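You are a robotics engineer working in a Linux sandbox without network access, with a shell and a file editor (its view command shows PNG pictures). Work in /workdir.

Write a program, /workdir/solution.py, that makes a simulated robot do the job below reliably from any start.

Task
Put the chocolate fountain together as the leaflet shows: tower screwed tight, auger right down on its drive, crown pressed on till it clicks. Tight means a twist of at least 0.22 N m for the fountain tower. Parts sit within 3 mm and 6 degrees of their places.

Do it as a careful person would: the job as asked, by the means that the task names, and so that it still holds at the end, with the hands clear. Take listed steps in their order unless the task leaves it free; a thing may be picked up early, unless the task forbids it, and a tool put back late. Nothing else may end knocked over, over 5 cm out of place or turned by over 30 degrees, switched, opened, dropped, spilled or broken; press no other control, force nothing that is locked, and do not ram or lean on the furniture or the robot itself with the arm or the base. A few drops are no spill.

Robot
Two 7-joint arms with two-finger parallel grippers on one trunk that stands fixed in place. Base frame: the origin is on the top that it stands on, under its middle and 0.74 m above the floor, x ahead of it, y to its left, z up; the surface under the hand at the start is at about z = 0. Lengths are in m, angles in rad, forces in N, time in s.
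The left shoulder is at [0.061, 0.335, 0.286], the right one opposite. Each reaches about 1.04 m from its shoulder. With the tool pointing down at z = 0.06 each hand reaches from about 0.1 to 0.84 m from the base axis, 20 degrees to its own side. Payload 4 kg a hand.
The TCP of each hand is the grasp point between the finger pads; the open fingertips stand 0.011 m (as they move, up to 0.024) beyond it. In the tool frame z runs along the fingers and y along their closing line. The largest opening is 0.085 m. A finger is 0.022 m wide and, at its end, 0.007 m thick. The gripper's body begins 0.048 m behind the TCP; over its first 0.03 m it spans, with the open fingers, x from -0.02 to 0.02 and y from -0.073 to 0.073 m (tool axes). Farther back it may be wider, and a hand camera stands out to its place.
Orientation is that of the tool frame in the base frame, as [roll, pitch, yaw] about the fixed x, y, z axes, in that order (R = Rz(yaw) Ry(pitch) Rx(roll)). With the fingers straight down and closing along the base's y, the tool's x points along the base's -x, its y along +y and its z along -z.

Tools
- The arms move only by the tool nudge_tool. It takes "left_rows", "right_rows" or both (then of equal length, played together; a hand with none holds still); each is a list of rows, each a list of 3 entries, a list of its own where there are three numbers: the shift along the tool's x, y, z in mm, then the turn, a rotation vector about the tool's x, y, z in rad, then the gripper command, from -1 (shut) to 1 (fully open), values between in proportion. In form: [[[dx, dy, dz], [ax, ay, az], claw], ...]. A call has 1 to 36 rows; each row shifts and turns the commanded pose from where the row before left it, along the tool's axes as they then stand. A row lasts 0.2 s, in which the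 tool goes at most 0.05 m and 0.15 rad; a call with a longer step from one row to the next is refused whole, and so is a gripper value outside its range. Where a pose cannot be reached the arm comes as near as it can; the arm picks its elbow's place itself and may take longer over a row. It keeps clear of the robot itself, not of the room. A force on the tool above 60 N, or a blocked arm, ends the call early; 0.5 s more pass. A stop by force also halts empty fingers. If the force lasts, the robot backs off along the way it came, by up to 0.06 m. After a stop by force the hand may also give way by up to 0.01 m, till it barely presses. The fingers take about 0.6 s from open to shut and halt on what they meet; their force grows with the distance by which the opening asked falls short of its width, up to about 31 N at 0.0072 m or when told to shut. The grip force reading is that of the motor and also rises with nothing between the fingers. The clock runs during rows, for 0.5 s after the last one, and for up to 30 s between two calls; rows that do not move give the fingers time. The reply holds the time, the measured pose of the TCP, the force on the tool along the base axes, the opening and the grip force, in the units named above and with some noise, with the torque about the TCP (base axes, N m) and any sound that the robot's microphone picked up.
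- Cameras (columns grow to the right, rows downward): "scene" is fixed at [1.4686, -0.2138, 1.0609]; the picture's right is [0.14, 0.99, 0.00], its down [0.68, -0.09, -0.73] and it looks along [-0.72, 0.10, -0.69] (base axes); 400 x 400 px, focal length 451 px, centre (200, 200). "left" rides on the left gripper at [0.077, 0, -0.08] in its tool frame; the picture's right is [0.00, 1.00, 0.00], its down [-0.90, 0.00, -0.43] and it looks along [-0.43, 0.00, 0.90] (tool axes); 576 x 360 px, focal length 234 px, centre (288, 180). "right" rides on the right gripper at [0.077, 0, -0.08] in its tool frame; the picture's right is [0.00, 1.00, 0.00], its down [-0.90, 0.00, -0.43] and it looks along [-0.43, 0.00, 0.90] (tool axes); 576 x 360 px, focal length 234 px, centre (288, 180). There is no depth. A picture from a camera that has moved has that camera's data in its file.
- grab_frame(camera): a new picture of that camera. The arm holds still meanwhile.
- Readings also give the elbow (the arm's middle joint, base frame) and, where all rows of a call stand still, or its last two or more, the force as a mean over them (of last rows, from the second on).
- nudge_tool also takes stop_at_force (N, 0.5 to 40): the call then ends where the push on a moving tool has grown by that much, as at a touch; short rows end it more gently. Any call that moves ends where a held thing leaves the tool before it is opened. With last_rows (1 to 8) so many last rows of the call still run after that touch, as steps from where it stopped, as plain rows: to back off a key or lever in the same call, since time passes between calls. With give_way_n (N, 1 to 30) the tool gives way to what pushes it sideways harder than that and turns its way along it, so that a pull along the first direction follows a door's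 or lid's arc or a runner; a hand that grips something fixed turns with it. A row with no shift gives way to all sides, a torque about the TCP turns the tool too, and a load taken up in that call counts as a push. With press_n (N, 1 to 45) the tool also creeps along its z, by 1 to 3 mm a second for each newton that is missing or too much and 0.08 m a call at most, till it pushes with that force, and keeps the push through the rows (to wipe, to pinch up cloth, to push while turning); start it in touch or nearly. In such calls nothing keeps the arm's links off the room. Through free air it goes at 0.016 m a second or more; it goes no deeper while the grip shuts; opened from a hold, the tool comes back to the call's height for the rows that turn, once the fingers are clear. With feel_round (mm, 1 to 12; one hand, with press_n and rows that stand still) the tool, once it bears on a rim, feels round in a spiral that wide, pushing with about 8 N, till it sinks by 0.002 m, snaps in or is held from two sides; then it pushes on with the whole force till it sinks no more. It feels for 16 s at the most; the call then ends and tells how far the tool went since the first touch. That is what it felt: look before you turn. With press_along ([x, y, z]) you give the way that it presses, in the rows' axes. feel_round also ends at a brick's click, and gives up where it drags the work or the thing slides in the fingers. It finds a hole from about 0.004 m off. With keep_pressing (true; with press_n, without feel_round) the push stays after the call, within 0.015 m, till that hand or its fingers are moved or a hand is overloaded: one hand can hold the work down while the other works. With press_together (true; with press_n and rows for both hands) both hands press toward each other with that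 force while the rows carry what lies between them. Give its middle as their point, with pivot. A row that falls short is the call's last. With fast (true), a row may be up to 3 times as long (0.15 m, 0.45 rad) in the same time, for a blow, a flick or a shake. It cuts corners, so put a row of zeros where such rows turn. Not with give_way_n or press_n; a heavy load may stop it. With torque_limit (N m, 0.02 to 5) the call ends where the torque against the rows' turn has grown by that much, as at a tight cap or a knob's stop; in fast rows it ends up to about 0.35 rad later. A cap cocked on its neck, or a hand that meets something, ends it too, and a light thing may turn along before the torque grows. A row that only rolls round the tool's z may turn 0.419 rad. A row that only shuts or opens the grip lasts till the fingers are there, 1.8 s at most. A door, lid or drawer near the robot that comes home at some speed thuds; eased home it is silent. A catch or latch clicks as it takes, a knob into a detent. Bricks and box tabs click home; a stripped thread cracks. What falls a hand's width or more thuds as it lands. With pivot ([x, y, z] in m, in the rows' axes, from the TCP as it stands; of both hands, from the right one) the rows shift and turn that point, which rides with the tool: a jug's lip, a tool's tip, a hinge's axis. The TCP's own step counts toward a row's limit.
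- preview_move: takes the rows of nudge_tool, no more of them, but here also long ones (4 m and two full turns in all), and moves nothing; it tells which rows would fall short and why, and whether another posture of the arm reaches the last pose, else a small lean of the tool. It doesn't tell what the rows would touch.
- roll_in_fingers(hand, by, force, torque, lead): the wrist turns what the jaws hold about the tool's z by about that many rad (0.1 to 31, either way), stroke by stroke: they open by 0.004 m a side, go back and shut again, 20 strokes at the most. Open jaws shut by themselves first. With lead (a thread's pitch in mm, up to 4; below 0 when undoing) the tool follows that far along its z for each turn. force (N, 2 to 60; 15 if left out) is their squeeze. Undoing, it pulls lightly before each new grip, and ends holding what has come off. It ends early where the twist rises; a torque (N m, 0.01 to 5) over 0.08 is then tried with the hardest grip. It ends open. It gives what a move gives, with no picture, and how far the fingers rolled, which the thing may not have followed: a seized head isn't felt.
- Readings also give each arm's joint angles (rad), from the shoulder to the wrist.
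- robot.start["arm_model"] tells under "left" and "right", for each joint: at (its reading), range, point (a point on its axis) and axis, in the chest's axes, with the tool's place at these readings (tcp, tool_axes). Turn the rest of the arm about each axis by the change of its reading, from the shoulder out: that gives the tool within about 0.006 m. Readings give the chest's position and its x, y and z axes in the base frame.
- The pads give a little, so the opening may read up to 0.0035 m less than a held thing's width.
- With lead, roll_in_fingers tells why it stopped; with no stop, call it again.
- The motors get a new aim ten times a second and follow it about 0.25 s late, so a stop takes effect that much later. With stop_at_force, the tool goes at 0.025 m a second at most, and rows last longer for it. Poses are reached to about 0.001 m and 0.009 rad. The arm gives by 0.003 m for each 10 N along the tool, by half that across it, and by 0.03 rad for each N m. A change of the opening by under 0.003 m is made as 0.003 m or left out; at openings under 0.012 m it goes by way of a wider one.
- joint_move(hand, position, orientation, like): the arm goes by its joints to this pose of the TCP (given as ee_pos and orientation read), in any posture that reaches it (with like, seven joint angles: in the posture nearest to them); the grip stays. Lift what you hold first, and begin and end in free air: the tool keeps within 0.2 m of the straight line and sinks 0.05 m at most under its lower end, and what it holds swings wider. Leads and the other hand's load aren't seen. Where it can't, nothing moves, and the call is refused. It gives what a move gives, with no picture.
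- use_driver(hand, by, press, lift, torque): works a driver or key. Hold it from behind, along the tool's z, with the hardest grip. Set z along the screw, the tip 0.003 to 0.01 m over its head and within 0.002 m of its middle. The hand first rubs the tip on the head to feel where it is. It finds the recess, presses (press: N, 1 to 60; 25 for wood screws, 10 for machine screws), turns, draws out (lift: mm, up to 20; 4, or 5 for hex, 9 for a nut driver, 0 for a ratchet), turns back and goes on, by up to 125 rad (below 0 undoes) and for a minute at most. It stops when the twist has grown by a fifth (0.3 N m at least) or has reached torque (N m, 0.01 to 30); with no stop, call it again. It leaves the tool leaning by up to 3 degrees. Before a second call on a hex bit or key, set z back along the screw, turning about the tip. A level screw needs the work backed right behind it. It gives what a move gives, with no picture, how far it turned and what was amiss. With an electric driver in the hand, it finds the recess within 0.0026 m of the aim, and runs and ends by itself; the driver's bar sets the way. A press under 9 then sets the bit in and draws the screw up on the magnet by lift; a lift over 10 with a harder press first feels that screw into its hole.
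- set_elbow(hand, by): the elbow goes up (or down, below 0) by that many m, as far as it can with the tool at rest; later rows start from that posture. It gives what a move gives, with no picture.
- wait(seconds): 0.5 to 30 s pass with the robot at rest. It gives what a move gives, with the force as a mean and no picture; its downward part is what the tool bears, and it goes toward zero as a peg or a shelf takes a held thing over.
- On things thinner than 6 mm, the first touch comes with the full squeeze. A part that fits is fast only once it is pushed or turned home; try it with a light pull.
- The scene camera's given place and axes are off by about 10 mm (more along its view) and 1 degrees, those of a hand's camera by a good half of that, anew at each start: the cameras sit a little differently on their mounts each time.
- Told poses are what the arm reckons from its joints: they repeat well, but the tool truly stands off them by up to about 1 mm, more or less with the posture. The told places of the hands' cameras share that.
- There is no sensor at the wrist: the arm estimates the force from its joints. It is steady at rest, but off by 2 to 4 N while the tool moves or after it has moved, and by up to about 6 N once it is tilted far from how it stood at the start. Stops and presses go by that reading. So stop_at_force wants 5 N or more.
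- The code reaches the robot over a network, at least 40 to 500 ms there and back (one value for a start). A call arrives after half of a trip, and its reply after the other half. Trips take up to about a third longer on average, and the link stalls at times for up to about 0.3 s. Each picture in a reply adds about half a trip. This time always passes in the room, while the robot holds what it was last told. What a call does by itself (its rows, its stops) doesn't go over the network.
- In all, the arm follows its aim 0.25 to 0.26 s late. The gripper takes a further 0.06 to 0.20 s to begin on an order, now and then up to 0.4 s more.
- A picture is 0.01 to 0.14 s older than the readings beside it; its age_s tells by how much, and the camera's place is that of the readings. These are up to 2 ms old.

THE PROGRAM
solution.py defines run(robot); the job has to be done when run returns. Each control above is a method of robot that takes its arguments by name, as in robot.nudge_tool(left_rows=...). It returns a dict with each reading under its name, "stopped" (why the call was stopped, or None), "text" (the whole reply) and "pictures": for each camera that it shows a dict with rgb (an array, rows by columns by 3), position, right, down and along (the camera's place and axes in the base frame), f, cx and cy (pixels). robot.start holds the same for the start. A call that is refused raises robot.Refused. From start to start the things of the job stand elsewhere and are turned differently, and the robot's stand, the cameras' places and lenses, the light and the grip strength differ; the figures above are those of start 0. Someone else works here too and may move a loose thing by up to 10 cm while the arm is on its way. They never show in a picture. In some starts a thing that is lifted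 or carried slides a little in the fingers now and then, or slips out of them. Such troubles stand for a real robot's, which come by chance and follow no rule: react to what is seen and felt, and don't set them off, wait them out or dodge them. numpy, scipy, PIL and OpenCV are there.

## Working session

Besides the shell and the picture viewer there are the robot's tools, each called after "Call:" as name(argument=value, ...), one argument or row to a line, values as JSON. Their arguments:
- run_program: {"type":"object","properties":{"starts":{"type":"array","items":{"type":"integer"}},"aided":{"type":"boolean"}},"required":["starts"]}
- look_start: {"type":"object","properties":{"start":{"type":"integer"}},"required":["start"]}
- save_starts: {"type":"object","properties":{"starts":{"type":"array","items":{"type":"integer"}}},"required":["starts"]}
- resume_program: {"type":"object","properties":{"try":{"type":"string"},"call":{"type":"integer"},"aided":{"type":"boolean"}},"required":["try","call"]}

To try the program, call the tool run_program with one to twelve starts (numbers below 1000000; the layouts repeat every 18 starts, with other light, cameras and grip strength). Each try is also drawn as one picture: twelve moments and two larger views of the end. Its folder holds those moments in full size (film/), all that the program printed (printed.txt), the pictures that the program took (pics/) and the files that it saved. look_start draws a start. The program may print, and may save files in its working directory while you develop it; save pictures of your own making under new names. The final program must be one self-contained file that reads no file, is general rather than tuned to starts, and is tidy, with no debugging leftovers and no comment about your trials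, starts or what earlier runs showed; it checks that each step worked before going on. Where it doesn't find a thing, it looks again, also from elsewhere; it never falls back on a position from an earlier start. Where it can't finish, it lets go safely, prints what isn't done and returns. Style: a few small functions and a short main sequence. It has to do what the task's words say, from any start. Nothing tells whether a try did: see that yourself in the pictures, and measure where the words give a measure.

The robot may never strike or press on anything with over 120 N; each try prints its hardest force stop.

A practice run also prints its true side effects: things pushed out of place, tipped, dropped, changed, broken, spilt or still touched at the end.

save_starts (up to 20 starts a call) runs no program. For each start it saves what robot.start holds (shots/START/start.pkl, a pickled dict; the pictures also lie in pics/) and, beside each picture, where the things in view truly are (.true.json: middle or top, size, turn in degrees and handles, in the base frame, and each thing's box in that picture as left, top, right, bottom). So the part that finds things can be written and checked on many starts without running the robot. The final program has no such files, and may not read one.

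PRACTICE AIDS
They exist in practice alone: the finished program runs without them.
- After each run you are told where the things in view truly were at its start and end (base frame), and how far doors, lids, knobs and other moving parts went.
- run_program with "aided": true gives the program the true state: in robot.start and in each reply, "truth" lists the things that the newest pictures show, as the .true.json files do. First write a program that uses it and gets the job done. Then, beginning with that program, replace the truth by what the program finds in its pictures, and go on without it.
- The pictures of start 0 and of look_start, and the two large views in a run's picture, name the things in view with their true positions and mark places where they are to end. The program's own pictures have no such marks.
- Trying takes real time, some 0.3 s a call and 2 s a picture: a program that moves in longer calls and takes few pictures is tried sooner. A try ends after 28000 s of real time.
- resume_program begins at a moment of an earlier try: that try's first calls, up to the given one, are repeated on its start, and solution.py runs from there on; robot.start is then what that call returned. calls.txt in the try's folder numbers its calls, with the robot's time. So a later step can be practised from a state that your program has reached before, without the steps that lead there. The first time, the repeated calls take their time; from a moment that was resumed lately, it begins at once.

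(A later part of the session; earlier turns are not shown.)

Call:
run_program(
  starts=[0,1,2,5,7,10],
  aided=true,
)

```text
start 0: the program ran to its end; ended at 323 s after 179 calls; force stops 0; side effects: none; picture: runs/011_start0/film.png
truly, at the start (base frame, m): chocolate fountain base middle [0.433, -0.094, 0.051], turned 127.0 degrees; fountain basin middle [0.697, -0.305, 0.029], turned 166.0 degrees; fountain auger middle [0.11, 0.093, 0.093], turned 143.0 degrees; large fountain tier middle [0.363, 0.113, 0.027], turned 163.0 degrees; medium fountain tier middle [0.23, 0.248, 0.024], turned -90.0 degrees; small fountain tier middle [0.244, -0.025, 0.023], turned 71.0 degrees; fountain tower middle [0.181, 0.047, 0.088], turned 143.0 degrees; fountain crown middle [0.197, 0.115, 0.023], turned 143.0 degrees; basin board middle [0.64, -0.288, 0.004], turned 131.0 degrees; fountain parts board middle [0.245, 0.099, 0.011], turned 143.0 degrees; fountain leaflet middle [0.467, -0.501, 0.133], turned 142.0 degrees
truly, at the end (base frame, m): chocolate fountain base middle [0.429, -0.091, 0.051], turned 123.0 degrees; fountain basin middle [0.428, -0.091, 0.093], turned 167.0 degrees; fountain auger middle [0.429, -0.091, 0.175], turned 11.0 degrees; large fountain tier middle [0.43, -0.091, 0.131], turned 169.0 degrees; medium fountain tier middle [0.429, -0.091, 0.17], turned -69.0 degrees; small fountain tier middle [0.429, -0.091, 0.205], turned 76.0 degrees; fountain tower middle [0.429, -0.091, 0.156], turned 86.0 degrees; fountain crown middle [0.429, -0.091, 0.241], turned 74.0 degrees; fountain parts board middle [0.245, 0.099, 0.011], turned 143.0 degrees; basin board middle [0.64, -0.288, 0.004], turned 131.0 degrees
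248, -17, 44] op=0.0395   rel [-16.0, -0.0, 16.0] tilt 0 z 0.023
move l t=276 p=[248, -17, 74] op=0.0395   rel [-16.0, 0.0, 17.0] tilt 0 z 0.053
move l t=278 p=[250, -17, 316] op=0.0395   rel [-16.0, -0.0, 16.0] tilt 0 z 0.295
snap small_up l t=278 p=[250, -17, 316] op=0.0395   rel [-16.0, -0.0, 16.0] tilt 0 z 0.295
move l t=280 p=[437, -86, 315] op=0.0395   rel [-16.0, -0.0, 16.0] tilt 0 z 0.294
move l t=281 p=[437, -86, 306] op=0.0395   rel [-16.0, -0.0, 17.0] tilt 0 z 0.285
snap small_over l t=281 p=[437, -86, 306] op=0.0395   rel [-16.0, -0.0, 17.0] tilt 0 z 0.285
move l t=282 p=[433, -82, 306] op=0.0395   rel [-16.0, -0.0, 16.0] tilt 0 z 0.285
move l t=287 p=[432, -83, 225] op=0.0395 stopped in row 17 (left hand): the force on the tool changed by as much as was asked; the commanded pose now l  rel [-16.0, -1.0, 16.0] tilt 0 z 0.205
grip l t=288 p=[432, -83, 225] op=0.0597  
move l t=289 p=[464, -15, 256] op=0.0597  
snap small_done l t=289 p=[464, -15, 256] op=0.0597  
move l t=291 p=[518, 86, 301] op=0.0597  
move r t=294 p=[300, -150, 400] op=0.0405  
move r t=294 p=[300, -150, 400] op=0.0405  
move r t=298 p=[197, 115, 402] op=0.0684  
move r t=300 p=[196, 115, 88] op=0.0684  
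snap crown_pre0 r t=300 p=[196, 115, 88] op=0.0684  
move r t=303 p=[197, 115, 44] op=0.0684  
grip r t=306 p=[198, 115, 44] op=0.0481  
snap crown_grip0 r t=306 p=[198, 115, 44] op=0.0481   rel [-1.0, -0.0, 21.0] tilt 0 z 0.023
move r t=307 p=[197, 115, 74] op=0.0481   rel [-0.0, -0.0, 21.0] tilt 1 z 0.053
move r t=309 p=[197, 115, 311] op=0.0481   rel [0.0, -0.0, 21.0] tilt 0 z 0.290
snap crown_up r t=309 p=[197, 115, 311] op=0.0481   rel [-1.0, -1.0, 21.0] tilt 0 z 0.290
move r t=312 p=[434, -94, 311] op=0.0481   rel [-0.0, -0.0, 21.0] tilt 0 z 0.290
move r t=313 p=[432, -94, 304] op=0.0481   rel [-0.0, 0.0, 22.0] tilt 0 z 0.282
snap crown_over r t=313 p=[432, -94, 304] op=0.0481   rel [-0.0, 0.0, 22.0] tilt 0 z 0.282
snap crown_obs l t=313 p=[517, 86, 301] op=0.0597  
move r t=315 p=[430, -91, 304] op=0.0481   rel [-1.0, 0.0, 21.0] tilt 0 z 0.283
move r t=318 p=[429, -91, 264] op=0.0481 stopped in row 10 (right hand): the force on the tool changed by as much as was asked; the commanded pose now   rel [-0.0, 0.0, 22.0] tilt 0 z 0.242
press8 r t=320 p=[430, -91, 262] op=0.0481  snap
grip r t=321 p=[429, -91, 262] op=0.0709  
move r t=322 p=[429, -91, 318] op=0.0709  
snap crown_done r t=322 p=[429, -91, 318] op=0.0709  
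snap crown_done2 l t=322 p=[517, 86, 301] op=0.0597

start 1: the program ran to its end; ended at 293 s after 179 calls; force stops 0; side effects: none; picture: runs/011_start1/film.png
truly, at the start (base frame, m): chocolate fountain base middle [0.502, -0.04, 0.051], turned -145.0 degrees; fountain basin middle [0.664, -0.313, 0.029], turned 33.0 degrees; fountain auger middle [0.117, 0.117, 0.093], turned 135.0 degrees; large fountain tier middle [0.336, 0.091, 0.027], turned 135.0 degrees; medium fountain tier middle [0.288, 0.265, 0.023], turned -102.0 degrees; small fountain tier middle [0.258, -0.011, 0.023], turned 135.0 degrees; fountain tower middle [0.18, 0.06, 0.088], turned 135.0 degrees; fountain crown middle [0.206, 0.125, 0.023], turned 135.0 degrees; basin board middle [0.632, -0.283, 0.004], turned 141.0 degrees; fountain leaflet middle [0.411, -0.458, 0.133], turned 127.0 degrees; fountain parts board middle [0.251, 0.103, 0.011], turned 135.0 degrees
truly, at the end (base frame, m): chocolate fountain base middle [0.502, -0.04, 0.051], turned -145.0 degrees; fountain basin middle [0.502, -0.04, 0.093], turned 33.0 degrees; fountain auger middle [0.502, -0.04, 0.175], turned 2.0 degrees; large fountain tier middle [0.502, -0.039, 0.131], turned 140.0 degrees; medium fountain tier middle [0.502, -0.04, 0.17], turned -75.0 degrees; small fountain tier middle [0.502, -0.04, 0.205], turned 140.0 degrees; fountain tower middle [0.502, -0.04, 0.156], turned 81.0 degrees; fountain crown middle [0.502, -0.04, 0.241], turned 65.0 degrees; basin board middle [0.632, -0.283, 0.004], turned 141.0 degrees; fountain parts board middle [0.251, 0.103, 0.011], turned 135.0 degrees
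, 16.0] tilt 0 z 0.023
move l t=248 p=[262, -4, 74] op=0.0391   rel [-16.0, -0.0, 16.0] tilt 0 z 0.053
move l t=250 p=[263, -3, 316] op=0.0391   rel [-17.0, 1.0, 16.0] tilt 0 z 0.294
snap small_up l t=250 p=[263, -3, 316] op=0.0391   rel [-17.0, 1.0, 16.0] tilt 0 z 0.294
move l t=253 p=[506, -33, 315] op=0.0391   rel [-16.0, 1.0, 16.0] tilt 1 z 0.294
move l t=254 p=[506, -32, 306] op=0.0391   rel [-16.0, -0.0, 16.0] tilt 1 z 0.285
snap small_over l t=254 p=[506, -32, 306] op=0.0391   rel [-16.0, 1.0, 17.0] tilt 1 z 0.285
move l t=255 p=[506, -32, 306] op=0.0391   rel [-16.0, 0.0, 16.0] tilt 0 z 0.285
move l t=259 p=[505, -32, 226] op=0.0391 stopped in row 18 (left hand): the force on the tool changed by as much as was asked; the commanded pose now l  rel [-16.0, -0.0, 16.0] tilt 0 z 0.205
grip l t=260 p=[505, -32, 226] op=0.0595  
move l t=261 p=[537, 35, 256] op=0.0595  
snap small_done l t=261 p=[537, 35, 256] op=0.0595  
move l t=263 p=[588, 142, 300] op=0.0595  
move r t=265 p=[299, -150, 399] op=0.0403  
move r t=266 p=[300, -150, 399] op=0.0403  
move r t=269 p=[205, 125, 400] op=0.0689  
move r t=271 p=[206, 126, 89] op=0.0689  
snap crown_pre0 r t=271 p=[206, 126, 89] op=0.0689  
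move r t=274 p=[206, 125, 44] op=0.0684  
grip r t=275 p=[206, 125, 44] op=0.0485  
snap crown_grip0 r t=275 p=[206, 125, 44] op=0.0485   rel [-0.0, -0.0, 21.0] tilt 0 z 0.023
move r t=277 p=[206, 125, 74] op=0.0485   rel [-0.0, -0.0, 20.0] tilt 0 z 0.054
move r t=278 p=[206, 124, 310] op=0.0485   rel [-0.0, -0.0, 21.0] tilt 0 z 0.289
snap crown_up r t=278 p=[206, 124, 310] op=0.0485   rel [-0.0, -0.0, 21.0] tilt 0 z 0.289
move r t=281 p=[502, -41, 310] op=0.0485   rel [-1.0, -0.0, 21.0] tilt 0 z 0.289
move r t=282 p=[501, -41, 305] op=0.0485   rel [-0.0, 0.0, 21.0] tilt 0 z 0.284
snap crown_over r t=282 p=[501, -41, 305] op=0.0485   rel [-1.0, -1.0, 21.0] tilt 0 z 0.284
snap crown_obs l t=282 p=[587, 141, 300] op=0.0595  
move r t=283 p=[502, -40, 303] op=0.0485   rel [-0.0, 0.0, 21.0] tilt 0 z 0.282
move r t=286 p=[503, -40, 263] op=0.0485 stopped in row 10 (right hand): the force on the tool changed by as much as was asked; the commanded pose now   rel [-1.0, 1.0, 21.0] tilt 0 z 0.242
press8 r t=288 p=[502, -40, 263] op=0.0485  
press14 r t=290 p=[503, -40, 262] op=0.0485  snap
grip r t=292 p=[503, -40, 262] op=0.0701  
move r t=293 p=[502, -39, 317] op=0.0701  
snap crown_done r t=293 p=[502, -39, 317] op=0.0701  
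snap crown_done2 l t=293 p=[587, 141, 300] op=0.0595

start 2: the program ran to its end; ended at 322 s after 179 calls; force stops 0; side effects: none; picture: runs/011_start2/film.png
truly, at the start (base frame, m): chocolate fountain base middle [0.389, -0.141, 0.051], turned -139.0 degrees; fountain basin middle [0.606, -0.329, 0.029], turned 141.0 degrees; fountain auger middle [0.081, 0.081, 0.093], turned 135.0 degrees; large fountain tier middle [0.325, 0.062, 0.027], turned -34.0 degrees; medium fountain tier middle [0.26, 0.232, 0.022], turned 17.0 degrees; small fountain tier middle [0.223, -0.046, 0.023], turned 135.0 degrees; fountain tower middle [0.145, 0.025, 0.088], turned 135.0 degrees; fountain crown middle [0.17, 0.09, 0.023], turned 135.0 degrees; basin board middle [0.606, -0.329, 0.004], turned 141.0 degrees; fountain leaflet middle [0.394, -0.53, 0.133], turned 144.0 degrees; fountain parts board middle [0.216, 0.067, 0.011], turned 135.0 degrees
truly, at the end (base frame, m): chocolate fountain base middle [0.389, -0.141, 0.051], turned -138.0 degrees; fountain basin middle [0.388, -0.14, 0.093], turned 146.0 degrees; fountain auger middle [0.389, -0.141, 0.175], turned 2.0 degrees; large fountain tier middle [0.389, -0.14, 0.131], turned -35.0 degrees; medium fountain tier middle [0.389, -0.141, 0.17], turned 43.0 degrees; small fountain tier middle [0.389, -0.141, 0.205], turned 140.0 degrees; fountain tower middle [0.389, -0.141, 0.156], turned 80.0 degrees; fountain crown middle [0.389, -0.141, 0.241], turned 65.0 degrees; fountain parts board middle [0.216, 0.067, 0.011], turned 135.0 degrees; basin board middle [0.606, -0.329, 0.004], turned 141.0 degrees
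8, -38, 44] op=0.0392  
snap small_grip0 l t=276 p=[228, -38, 44] op=0.0392   rel [-16.0, 0.0, 16.0] tilt 0 z 0.023
move l t=277 p=[227, -38, 74] op=0.0392   rel [-16.0, 1.0, 17.0] tilt 1 z 0.053
move l t=279 p=[228, -37, 316] op=0.0392   rel [-16.0, 0.0, 17.0] tilt 0 z 0.294
snap small_up l t=279 p=[228, -37, 316] op=0.0392   rel [-16.0, 0.0, 17.0] tilt 0 z 0.294
move l t=282 p=[394, -132, 315] op=0.0392   rel [-16.0, 0.0, 17.0] tilt 0 z 0.294
move l t=282 p=[394, -132, 307] op=0.0392   rel [-17.0, 0.0, 18.0] tilt 0 z 0.285
snap small_over l t=282 p=[394, -132, 307] op=0.0392   rel [-16.0, 0.0, 17.0] tilt 0 z 0.286
move l t=284 p=[394, -132, 306] op=0.0392   rel [-16.0, 0.0, 17.0] tilt 0 z 0.285
move l t=288 p=[393, -132, 226] op=0.0392 stopped in row 18 (left hand): the force on the tool changed by as much as was asked; the commanded pose now l  rel [-16.0, 0.0, 17.0] tilt 0 z 0.205
grip l t=289 p=[393, -132, 226] op=0.0592  
move l t=290 p=[424, -65, 256] op=0.0592  
snap small_done l t=290 p=[424, -65, 256] op=0.0592  
move l t=292 p=[475, 40, 301] op=0.0592  
move r t=295 p=[301, -150, 400] op=0.0405  
move r t=296 p=[301, -150, 400] op=0.0405  
move r t=299 p=[169, 90, 400] op=0.0684  
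move r t=302 p=[169, 92, 90] op=0.0684  
snap crown_pre0 r t=302 p=[169, 92, 90] op=0.0684  
move r t=305 p=[170, 90, 44] op=0.0684  
grip r t=307 p=[170, 90, 43] op=0.0484  
snap crown_grip0 r t=307 p=[170, 90, 43] op=0.0484   rel [-0.0, -0.0, 20.0] tilt 0 z 0.023
move r t=308 p=[170, 90, 74] op=0.0484   rel [-0.0, -0.0, 20.0] tilt 0 z 0.054
move r t=310 p=[170, 90, 310] op=0.0484   rel [0.0, -0.0, 20.0] tilt 0 z 0.290
snap crown_up r t=310 p=[170, 90, 310] op=0.0484   rel [0.0, -0.0, 20.0] tilt 0 z 0.290
move r t=313 p=[390, -141, 310] op=0.0484   rel [0.0, -0.0, 20.0] tilt 1 z 0.290
move r t=314 p=[389, -140, 303] op=0.0484   rel [0.0, -0.0, 20.0] tilt 1 z 0.283
snap crown_over r t=314 p=[389, -140, 303] op=0.0484   rel [0.0, -0.0, 19.0] tilt 1 z 0.284
snap crown_obs l t=314 p=[475, 40, 301] op=0.0592  
move r t=316 p=[388, -142, 302] op=0.0484   rel [0.0, 0.0, 20.0] tilt 0 z 0.282
move r t=319 p=[389, -141, 261] op=0.0484 stopped in row 10 (right hand): the force on the tool changed by as much as was asked; the commanded pose now  snap rel [0.0, 0.0, 20.0] tilt 0 z 0.241
grip r t=320 p=[390, -141, 262] op=0.0700  
move r t=321 p=[389, -141, 322] op=0.0700  
snap crown_done r t=321 p=[389, -141, 322] op=0.0700  
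snap crown_done2 l t=321 p=[475, 40, 301] op=0.0592

start 5: the program ran to its end; ended at 389 s after 175 calls; force stops 0; side effects: none; picture: runs/011_start5/film.png
truly, at the start (base frame, m): chocolate fountain base middle [0.444, -0.088, 0.051], turned 143.0 degrees; fountain basin middle [0.67, -0.283, 0.029], turned -117.0 degrees; fountain auger middle [0.117, 0.117, 0.093], turned 135.0 degrees; large fountain tier middle [0.389, 0.132, 0.027], turned -175.0 degrees; medium fountain tier middle [0.236, 0.3, 0.021], turned -58.0 degrees; small fountain tier middle [0.258, -0.011, 0.023], turned 135.0 degrees; fountain tower middle [0.18, 0.06, 0.088], turned 135.0 degrees; fountain crown middle [0.206, 0.125, 0.023], turned 135.0 degrees; basin board middle [0.636, -0.272, 0.004], turned 145.0 degrees; fountain parts board middle [0.251, 0.103, 0.011], turned 135.0 degrees; fountain leaflet middle [0.446, -0.491, 0.133], turned 137.0 degrees
truly, at the end (base frame, m): chocolate fountain base middle [0.528, -0.037, 0.051], turned 146.0 degrees; fountain basin middle [0.529, -0.037, 0.093], turned -112.0 degrees; fountain auger middle [0.528, -0.037, 0.175], turned 3.0 degrees; large fountain tier middle [0.527, -0.037, 0.137], turned -167.0 degrees; medium fountain tier middle [0.528, -0.038, 0.176], turned -32.0 degrees; small fountain tier middle [0.528, -0.038, 0.211], turned 139.0 degrees; fountain tower middle [0.528, -0.037, 0.162], turned 134.0 degrees; fountain crown middle [0.528, -0.037, 0.247], turned 65.0 degrees; basin board middle [0.636, -0.272, 0.004], turned 145.0 degrees; fountain parts board middle [0.251, 0.103, 0.011], turned 135.0 degrees
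, 306] op=0.0391   rel [-16.0, -0.0, 17.0] tilt 0 z 0.285
snap small_over l t=301 p=[448, -79, 306] op=0.0391   rel [-17.0, 0.0, 16.0] tilt 0 z 0.284
move l t=303 p=[532, -28, 306] op=0.0391   rel [-16.0, -0.0, 17.0] tilt 0 z 0.285
move l t=307 p=[532, -29, 233] op=0.0391 stopped in row 17 (left hand): the force on the tool changed by as much as was asked; the commanded pose now l  rel [-16.0, -0.0, 17.0] tilt 0 z 0.211
   TEXT the left tool went since the first touch: [0.0005, -0.0004, 0.0001] | stops so far: 2
feel l t=325 p=[532, -30, 233] op=0.0391   rel [-17.0, 0.0, 17.0] tilt 0 z 0.211
grip l t=327 p=[532, -30, 232] op=0.0593  
move l t=328 p=[562, 38, 258] op=0.0593  
snap small_done l t=328 p=[562, 38, 258] op=0.0593  
move l t=330 p=[528, 94, 300] op=0.0593  
move r t=333 p=[299, -150, 400] op=0.0403  
move r t=334 p=[300, -150, 399] op=0.0403  
move r t=336 p=[206, 126, 400] op=0.0684  
move r t=339 p=[207, 124, 89] op=0.0684  
snap crown_pre0 r t=339 p=[207, 124, 89] op=0.0684  
move r t=342 p=[206, 125, 44] op=0.0684  
grip r t=344 p=[206, 125, 44] op=0.0483  
snap crown_grip0 r t=344 p=[206, 125, 44] op=0.0483   rel [0.0, -0.0, 21.0] tilt 0 z 0.023
move r t=346 p=[206, 125, 74] op=0.0483   rel [-0.0, -0.0, 20.0] tilt 0 z 0.054
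move r t=348 p=[206, 126, 309] op=0.0483   rel [-0.0, 1.0, 20.0] tilt 0 z 0.289
snap crown_up r t=348 p=[206, 126, 309] op=0.0483   rel [-0.0, 1.0, 20.0] tilt 0 z 0.289
move r t=353 p=[445, -85, 310] op=0.0483   rel [0.0, 0.0, 21.0] tilt 1 z 0.289
move r t=355 p=[446, -89, 304] op=0.0483   rel [-0.0, 0.0, 21.0] tilt 0 z 0.283
snap crown_over r t=355 p=[446, -89, 304] op=0.0483   rel [-0.0, 0.0, 21.0] tilt 0 z 0.283
snap crown_obs l t=355 p=[528, 93, 300] op=0.0593  
move r t=358 p=[528, -37, 303] op=0.0483   rel [0.0, 1.0, 20.0] tilt 0 z 0.283
move r t=361 p=[528, -37, 268] op=0.0483 stopped in row 10 (right hand): the force on the tool changed by as much as was asked; the commanded pose now  snap rel [-0.0, 0.0, 21.0] tilt 0 z 0.247
   TEXT the right tool went since the first touch: [0.0, 0.0, 0.0] | stops so far: 2
feel r t=378 p=[528, -37, 268] op=0.0483   rel [-0.0, 0.0, 21.0] tilt 0 z 0.247
press8 r t=380 p=[528, -37, 268] op=0.0483  
press14 r t=382 p=[528, -37, 268] op=0.0483  
press20 r t=385 p=[528, -37, 268] op=0.0483  
grip r t=386 p=[528, -37, 268] op=0.0699  
move r t=388 p=[529, -39, 313] op=0.0699  
snap crown_done r t=388 p=[529, -39, 313] op=0.0699  
snap crown_done2 l t=388 p=[528, 93, 300] op=0.0593

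start 7: the program ran to its end; ended at 376 s after 175 calls; force stops 0; side effects: none; picture: runs/011_start7/film.png
truly, at the start (base frame, m): chocolate fountain base middle [0.496, -0.038, 0.051], turned 156.0 degrees; fountain basin middle [0.657, -0.257, 0.029], turned 146.0 degrees; fountain auger middle [0.117, 0.117, 0.093], turned 135.0 degrees; large fountain tier middle [0.393, 0.111, 0.025], turned 134.0 degrees; medium fountain tier middle [0.255, 0.272, 0.022], turned -152.0 degrees; small fountain tier middle [0.233, -0.04, 0.023], turned -164.0 degrees; fountain tower middle [0.18, 0.06, 0.088], turned 135.0 degrees; fountain crown middle [0.206, 0.125, 0.023], turned 135.0 degrees; basin board middle [0.639, -0.27, 0.004], turned 151.0 degrees; fountain parts board middle [0.251, 0.103, 0.011], turned 135.0 degrees; fountain leaflet middle [0.415, -0.472, 0.133], turned 131.0 degrees
truly, at the end (base frame, m): chocolate fountain base middle [0.497, -0.038, 0.051], turned 158.0 degrees; fountain basin middle [0.498, -0.037, 0.093], turned 149.0 degrees; fountain auger middle [0.497, -0.038, 0.175], turned 4.0 degrees; large fountain tier middle [0.496, -0.038, 0.134], turned 150.0 degrees; medium fountain tier middle [0.497, -0.037, 0.173], turned -125.0 degrees; small fountain tier middle [0.497, -0.038, 0.208], turned -159.0 degrees; fountain tower middle [0.497, -0.038, 0.16], turned -166.0 degrees; fountain crown middle [0.497, -0.038, 0.245], turned 65.0 degrees; basin board middle [0.639, -0.27, 0.004], turned 151.0 degrees; fountain parts board middle [0.251, 0.103, 0.011], turned 135.0 degrees
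93   rel [-17.0, 0.0, 16.0] tilt 0 z 0.052
move l t=309 p=[237, -34, 316] op=0.0393   rel [-17.0, 0.0, 17.0] tilt 1 z 0.294
snap small_up l t=309 p=[237, -34, 316] op=0.0393   rel [-17.0, 1.0, 16.0] tilt 1 z 0.294
move l t=312 p=[500, -30, 316] op=0.0393   rel [-17.0, 0.0, 16.0] tilt 0 z 0.294
move l t=313 p=[501, -31, 307] op=0.0393   rel [-17.0, 0.0, 16.0] tilt 0 z 0.286
snap small_over l t=313 p=[501, -31, 307] op=0.0393   rel [-17.0, 0.0, 16.0] tilt 0 z 0.286
move l t=315 p=[501, -30, 306] op=0.0393   rel [-17.0, -0.0, 17.0] tilt 1 z 0.284
move l t=320 p=[500, -30, 230] op=0.0393 stopped in row 18 (left hand): the force on the tool changed by as much as was asked; the commanded pose now l  rel [-17.0, -0.0, 17.0] tilt 0 z 0.208
   TEXT the left tool went since the first touch: [0.0008, 0.0, 0.0]
feel l t=337 p=[501, -30, 230] op=0.0393   rel [-17.0, 0.0, 17.0] tilt 0 z 0.208
grip l t=339 p=[501, -30, 230] op=0.0592  
move l t=340 p=[531, 37, 257] op=0.0592  
snap small_done l t=340 p=[531, 37, 257] op=0.0592  
move l t=343 p=[581, 143, 300] op=0.0592  
move r t=346 p=[301, -150, 400] op=0.0405  
move r t=347 p=[300, -150, 400] op=0.0405  
move r t=350 p=[205, 125, 399] op=0.0685  
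move r t=353 p=[206, 126, 89] op=0.0685  
snap crown_pre0 r t=353 p=[206, 126, 89] op=0.0685  
move r t=356 p=[206, 126, 44] op=0.0685  
grip r t=358 p=[206, 126, 45] op=0.0485  
snap crown_grip0 r t=358 p=[206, 126, 45] op=0.0485   rel [-0.0, -1.0, 22.0] tilt 0 z 0.023
move r t=360 p=[207, 125, 75] op=0.0485   rel [-0.0, -1.0, 22.0] tilt 0 z 0.053
move r t=362 p=[206, 125, 311] op=0.0485   rel [0.0, 0.0, 21.0] tilt 0 z 0.290
snap crown_up r t=362 p=[206, 125, 311] op=0.0485   rel [0.0, 0.0, 21.0] tilt 0 z 0.290
move r t=365 p=[497, -38, 311] op=0.0485   rel [-1.0, -0.0, 22.0] tilt 0 z 0.289
move r t=366 p=[496, -37, 304] op=0.0485   rel [-1.0, -0.0, 21.0] tilt 0 z 0.283
snap crown_over r t=366 p=[496, -37, 304] op=0.0485   rel [-1.0, -0.0, 21.0] tilt 0 z 0.283
snap crown_obs l t=366 p=[581, 143, 300] op=0.0592  
move r t=369 p=[498, -39, 304] op=0.0485   rel [-0.0, -0.0, 21.0] tilt 1 z 0.283
move r t=372 p=[497, -38, 266] op=0.0485 stopped in row 10 (right hand): the force on the tool changed by as much as was asked; the commanded pose now  snap rel [-0.0, -0.0, 21.0] tilt 0 z 0.245
grip r t=373 p=[497, -38, 268] op=0.0700  
move r t=374 p=[497, -38, 327] op=0.0700  
snap crown_done r t=374 p=[497, -38, 327] op=0.0700  
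snap crown_done2 l t=374 p=[581, 143, 300] op=0.0592

start 10: the program ran to its end; ended at 316 s after 179 calls; force stops 0; side effects: none; picture: runs/011_start10/film.png
truly, at the start (base frame, m): chocolate fountain base middle [0.456, -0.039, 0.051], turned 126.0 degrees; fountain basin middle [0.643, -0.24, 0.029], turned -138.0 degrees; fountain auger middle [0.117, 0.187, 0.093], turned 135.0 degrees; large fountain tier middle [0.393, 0.194, 0.026], turned 176.0 degrees; medium fountain tier middle [0.23, 0.34, 0.022], turned 64.0 degrees; small fountain tier middle [0.286, 0.092, 0.023], turned -49.0 degrees; fountain tower middle [0.18, 0.131, 0.088], turned 135.0 degrees; fountain crown middle [0.206, 0.196, 0.023], turned 135.0 degrees; fountain parts board middle [0.251, 0.173, 0.011], turned 135.0 degrees; fountain leaflet middle [0.399, -0.38, 0.133], turned 132.0 degrees; basin board middle [0.632, -0.182, 0.004], turned 136.0 degrees
truly, at the end (base frame, m): chocolate fountain base middle [0.456, -0.038, 0.051], turned 126.0 degrees; fountain basin middle [0.457, -0.038, 0.093], turned -135.0 degrees; fountain auger middle [0.456, -0.037, 0.175], turned 2.0 degrees; large fountain tier middle [0.456, -0.038, 0.131], turned -178.0 degrees; medium fountain tier middle [0.455, -0.038, 0.17], turned 81.0 degrees; small fountain tier middle [0.456, -0.038, 0.205], turned -44.0 degrees; fountain tower middle [0.456, -0.038, 0.156], turned 81.0 degrees; fountain crown middle [0.456, -0.038, 0.241], turned 65.0 degrees; basin board middle [0.632, -0.182, 0.004], turned 136.0 degrees; fountain leaflet middle [0.399, -0.38, 0.133], turned 132.0 degrees; fountain parts board middle [0.251, 0.173, 0.011], turned 135.0 degrees
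, 100, 44] op=0.0396  
snap small_grip0 l t=276 p=[290, 100, 44] op=0.0396   rel [-16.0, -1.0, 17.0] tilt 0 z 0.023
move l t=277 p=[290, 99, 74] op=0.0396   rel [-16.0, -1.0, 17.0] tilt 0 z 0.052
move l t=279 p=[291, 100, 316] op=0.0396   rel [-16.0, -0.0, 17.0] tilt 0 z 0.295
snap small_up l t=279 p=[291, 100, 316] op=0.0396   rel [-16.0, 1.0, 18.0] tilt 0 z 0.295
move l t=281 p=[461, -30, 315] op=0.0396   rel [-16.0, -0.0, 18.0] tilt 0 z 0.294
move l t=282 p=[461, -30, 306] op=0.0396   rel [-15.0, -0.0, 17.0] tilt 1 z 0.286
snap small_over l t=282 p=[461, -30, 306] op=0.0396   rel [-15.0, -0.0, 17.0] tilt 1 z 0.286
move l t=282 p=[460, -29, 304] op=0.0396   rel [-16.0, -1.0, 17.0] tilt 0 z 0.283
move l t=287 p=[460, -29, 226] op=0.0396 stopped in row 17 (left hand): the force on the tool changed by as much as was asked; the commanded pose now l  rel [-15.0, -0.0, 17.0] tilt 0 z 0.205
grip l t=288 p=[460, -29, 225] op=0.0588  
move l t=289 p=[490, 38, 256] op=0.0588  
snap small_done l t=289 p=[490, 38, 256] op=0.0588  
move l t=290 p=[541, 143, 300] op=0.0588  
move r t=292 p=[300, -150, 400] op=0.0407  
move r t=293 p=[300, -150, 400] op=0.0407  
move r t=296 p=[206, 196, 400] op=0.0687  
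move r t=299 p=[205, 197, 89] op=0.0687  
snap crown_pre0 r t=299 p=[205, 197, 89] op=0.0687  
move r t=301 p=[206, 196, 44] op=0.0687  
grip r t=304 p=[205, 196, 44] op=0.0484  
snap crown_grip0 r t=304 p=[205, 196, 44] op=0.0484   rel [-1.0, 0.0, 21.0] tilt 0 z 0.023
move r t=305 p=[206, 195, 74] op=0.0484   rel [0.0, 1.0, 21.0] tilt 0 z 0.053
move r t=306 p=[207, 196, 311] op=0.0484   rel [-0.0, 1.0, 20.0] tilt 0 z 0.291
snap crown_up r t=306 p=[207, 196, 311] op=0.0484   rel [-0.0, 1.0, 21.0] tilt 0 z 0.290
move r t=309 p=[456, -39, 311] op=0.0484   rel [-0.0, -0.0, 21.0] tilt 0 z 0.290
move r t=310 p=[456, -38, 303] op=0.0484   rel [-0.0, 1.0, 20.0] tilt 0 z 0.283
snap crown_over r t=310 p=[456, -38, 303] op=0.0484   rel [-0.0, 1.0, 20.0] tilt 0 z 0.283
snap crown_obs l t=310 p=[541, 142, 300] op=0.0588  
move r t=311 p=[456, -37, 304] op=0.0484   rel [0.0, 0.0, 21.0] tilt 0 z 0.283
move r t=314 p=[456, -38, 262] op=0.0484 stopped in row 10 (right hand): the force on the tool changed by as much as was asked; the commanded pose now  snap rel [0.0, 0.0, 20.0] tilt 0 z 0.241
grip r t=315 p=[455, -38, 263] op=0.0704  
move r t=316 p=[455, -38, 323] op=0.0700  
snap crown_done r t=316 p=[455, -38, 323] op=0.0700  
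snap crown_done2 l t=316 p=[541, 142, 300] op=0.0588
```

```bash
cd /workdir; for r in runs/01[1-6]*; do echo == $r; grep -B1 -A1 -e MOVED -e SLID -e LOST -e Error $r/printed.txt | cut -c1-260; done
```

```text
== runs/011_start0
move r t=46 p=[632, -240, 53] op=0.0365  
grip r t=48 p=[632, -240, 53] op=0.0040   MOVED basin [0.697, -0.305, 0.029]->[0.703, -0.3, 0.029] t0;
snap basin_grip0 r t=48 p=[632, -240, 53] op=0.0040   rel [7.0, 80.0, 51.0] tilt 0 z 0.029
--
grip r t=147 p=[433, -92, 230] op=0.0312  
spin r t=154 p=[430, -92, 227] op=0.0308 stopped in row 15 (right hand): the torque grew by the amount asked; the commanded pose is now the measured on  MOVED base [0.433, -0.093, 0.051]->[0.429, -0.091, 0.051] t0; MOVED basin [0.432, -0.093, 0.093]->[0.428, -
spin r t=156 p=[430, -92, 227] op=0.0308 stopped in row 4 (right hand): the torque grew by the amount asked; the commanded pose is now the measured one 
== runs/011_start1
== runs/011_start10
   TEXT the left tool went since the first touch: [-0.0011, -0.0005, -0.0038]
feel l t=264 p=[458, -31, 189] op=0.0461   rel [-14.0, -0.0, 14.0] tilt 0 z 0.170 SLID
grip l t=266 p=[458, -30, 189] op=0.0664  
== runs/011_start2
move r t=44 p=[542, -265, 53] op=0.0363  
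grip r t=45 p=[541, -265, 53] op=0.0040   MOVED basin [0.606, -0.329, 0.029]->[0.611, -0.326, 0.03] t1;
snap basin_grip0 r t=45 p=[541, -265, 53] op=0.0040   rel [6.0, 81.0, 50.0] tilt 1 z 0.030
== runs/011_start5
snap calr0 r t=7 p=[475, -58, 360] op=0.0851  
move r t=11 p=[444, -88, 149] op=0.0851   MOVED base [0.444, -0.088, 0.051]->[0.448, -0.085, 0.051] t0;
snap calr1 r t=11 p=[444, -88, 149] op=0.0851   MOVED base [0.448, -0.085, 0.051]->[0.504, -0.052, 0.051] t0;
move r t=17 p=[444, -88, 150] op=0.0851   MOVED base [0.504, -0.052, 0.051]->[0.528, -0.038, 0.051] t0;
snap calr2 r t=17 p=[444, -88, 150] op=0.0851  
--
move r t=47 p=[606, -220, 52] op=0.0365  
grip r t=49 p=[606, -221, 52] op=0.0042   MOVED basin [0.67, -0.283, 0.029]->[0.677, -0.281, 0.03] t0;
snap basin_grip0 r t=49 p=[606, -221, 52] op=0.0042   rel [7.0, 81.0, 49.0] tilt 0 z 0.030
--
   TEXT the left tool went since the first touch: [-0.0002, -0.0031, -0.0275] | stops so far: 2 | stopped in row 3 (left hand): it sank and bears again, or is held from two sides; the commanded pose is now the measured one
feel l t=278 p=[532, -30, 197] op=0.0464 stopped in row 3 (left hand): it sank and bears again, or is held from two sides; the commanded pose is now th  rel [-16.0, 0.0, 16.0] tilt 0 z 0.176 SLID
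grip l t=279 p=[532, -30, 197] op=0.0665  
== runs/011_start7
```

```bash
cd /workdir
for s in 5 7; do echo == $s; sed -n '/tower_over/,/tower_done/p' runs/011_start$s/printed.txt | cut -c1-210; done; grep -n -e 'stopped' -e TEXT runs/011_start5/printed.txt | cut -c1-200 | sed -n '4,12p'
```

```text
== 5
snap tower_over r t=93 p=[445, -87, 263] op=0.0315   rel [-1.0, 1.0, 71.0] tilt 0 z 0.192
snap tower_obs l t=93 p=[532, 107, 283] op=0.0851  
move r t=96 p=[527, -37, 256] op=0.0315   rel [-1.0, 1.0, 70.0] tilt 1 z 0.186
move r t=99 p=[528, -37, 236] op=0.0315 stopped in row 6 (right hand): the force on the tool changed by as much as was asked; the commanded pose now l  rel [0.0, 1.0, 71.0] tilt 0 z 0.165
grip r t=100 p=[529, -37, 236] op=0.0460  
move r t=101 p=[528, -37, 236] op=0.0460  
spin r t=106 p=[528, -37, 237] op=0.0460  
grip r t=108 p=[528, -37, 236] op=0.0319  
spin r t=118 p=[528, -36, 234] op=0.0319  
grip r t=119 p=[528, -36, 234] op=0.0460  
move r t=120 p=[528, -38, 230] op=0.0460  
spin r t=126 p=[528, -39, 230] op=0.0460  
grip r t=128 p=[528, -37, 230] op=0.0376  
spin r t=129 p=[528, -37, 230] op=0.0376 stopped in row 2 (right hand): the torque grew by the amount asked; the commanded pose is now the measured one 
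spin r t=133 p=[528, -38, 230] op=0.0376  
{'name': 'fountain tower', 'centre': [0.528, -0.038, 0.162], 'size': [0.053, 0.053, 0.16], 'yaw': 130.0, 'tilt': 0, 'foot_top_z': [0.082, 0.242]} 145.0
grip r t=135 p=[528, -38, 230] op=0.0460  
move r t=137 p=[528, -37, 286] op=0.0460  
spin r t=141 p=[528, -38, 288] op=0.0460  
snap tower_done r t=141 p=[528, -38, 288] op=0.0460  
== 7
snap tower_over r t=88 p=[497, -37, 261] op=0.0315   rel [0.0, -0.0, 72.0] tilt 0 z 0.189
snap tower_obs l t=88 p=[581, 144, 260] op=0.0853  
move r t=90 p=[495, -38, 260] op=0.0315   rel [-0.0, 0.0, 72.0] tilt 0 z 0.188
move r t=93 p=[496, -39, 237] op=0.0315 stopped in row 6 (right hand): the force on the tool changed by as much as was asked; the commanded pose now l  rel [-0.0, -1.0, 72.0] tilt 0 z 0.165
grip r t=94 p=[496, -39, 237] op=0.0460  
move r t=95 p=[496, -39, 237] op=0.0460  
spin r t=99 p=[496, -38, 237] op=0.0460  
grip r t=101 p=[496, -39, 237] op=0.0320  
spin r t=118 p=[496, -39, 234] op=0.0320  
grip r t=120 p=[496, -39, 234] op=0.0465  
move r t=121 p=[496, -39, 231] op=0.0465  
spin r t=126 p=[496, -38, 231] op=0.0465  
grip r t=128 p=[496, -38, 234] op=0.0312  
spin r t=140 p=[496, -38, 232] op=0.0312  
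grip r t=142 p=[496, -38, 232] op=0.0467  
move r t=143 p=[496, -39, 228] op=0.0465  
spin r t=148 p=[496, -40, 229] op=0.0467  
grip r t=150 p=[496, -39, 232] op=0.0320  
spin r t=153 p=[496, -39, 232] op=0.0320 stopped in row 3 (right hand): the torque grew by the amount asked; the commanded pose is now the measured one 
spin r t=157 p=[496, -39, 231] op=0.0320  
{'name': 'fountain tower', 'centre': [0.496, -0.038, 0.16], 'size': [0.053, 0.053, 0.16], 'yaw': -176.0, 'tilt': 0, 'foot_top_z': [0.08, 0.24]} 156.0
grip r t=159 p=[496, -39, 231] op=0.0465  
move r t=161 p=[496, -39, 290] op=0.0465  
spin r t=163 p=[496, -38, 290] op=0.0465  
snap tower_done r t=163 p=[496, -38, 290] op=0.0465  
38:move r t=71 p=[438, 16, 166] op=0.0350 stopped in row 4 (right hand): the arm was blocked (hand on the other arm); the commanded pose is now the meas 
39:snap basin_done r t=71 p=[438, 16, 166] op=0.0350 stopped in row 4 (right hand): the arm was blocked (hand on the other arm); the commanded pose is now the meas 
40:move r t=74 p=[432, 2, 217] op=0.0350 stopped in row 4 (right hand): the arm was blocked (hand on the other arm); the commanded pose is now the meas 
55:move r t=99 p=[528, -37, 236] op=0.0315 stopped in row 6 (right hand): the force on the tool changed by as much as was asked; the commanded pose now l  rel [0.0, 1.0, 71.0] tilt 0 z 0.165
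65:spin r t=129 p=[528, -37, 230] op=0.0376 stopped in row 2 (right hand): the torque grew by the amount asked; the commanded pose is now the measured one 
88:move r t=174 p=[528, -36, 268] op=0.0122 stopped in row 32 (right hand): the force on the tool changed by as much as was asked; the commanded pose now   rel [-0.0, 1.0, 93.0] tilt 0 z 0.175
109:move l t=214 p=[532, -29, 163] op=0.0543 stopped in row 32 (left hand): the force on the tool changed by as much as was asked; the commanded pose now l  rel [-21.0, -0.0, 19.0] tilt 0 z 0.137
110:   TEXT the left tool went since the first touch: [-0.0026, 0.0024, 0.0007] | stops so far: 2
129:move l t=265 p=[532, -27, 229] op=0.0475 stopped in row 19 (left hand): the force on the tool changed by as much as was asked; the commanded pose now l  rel [-16.0, -1.0, 19.0] tilt 9 z 0.207
```

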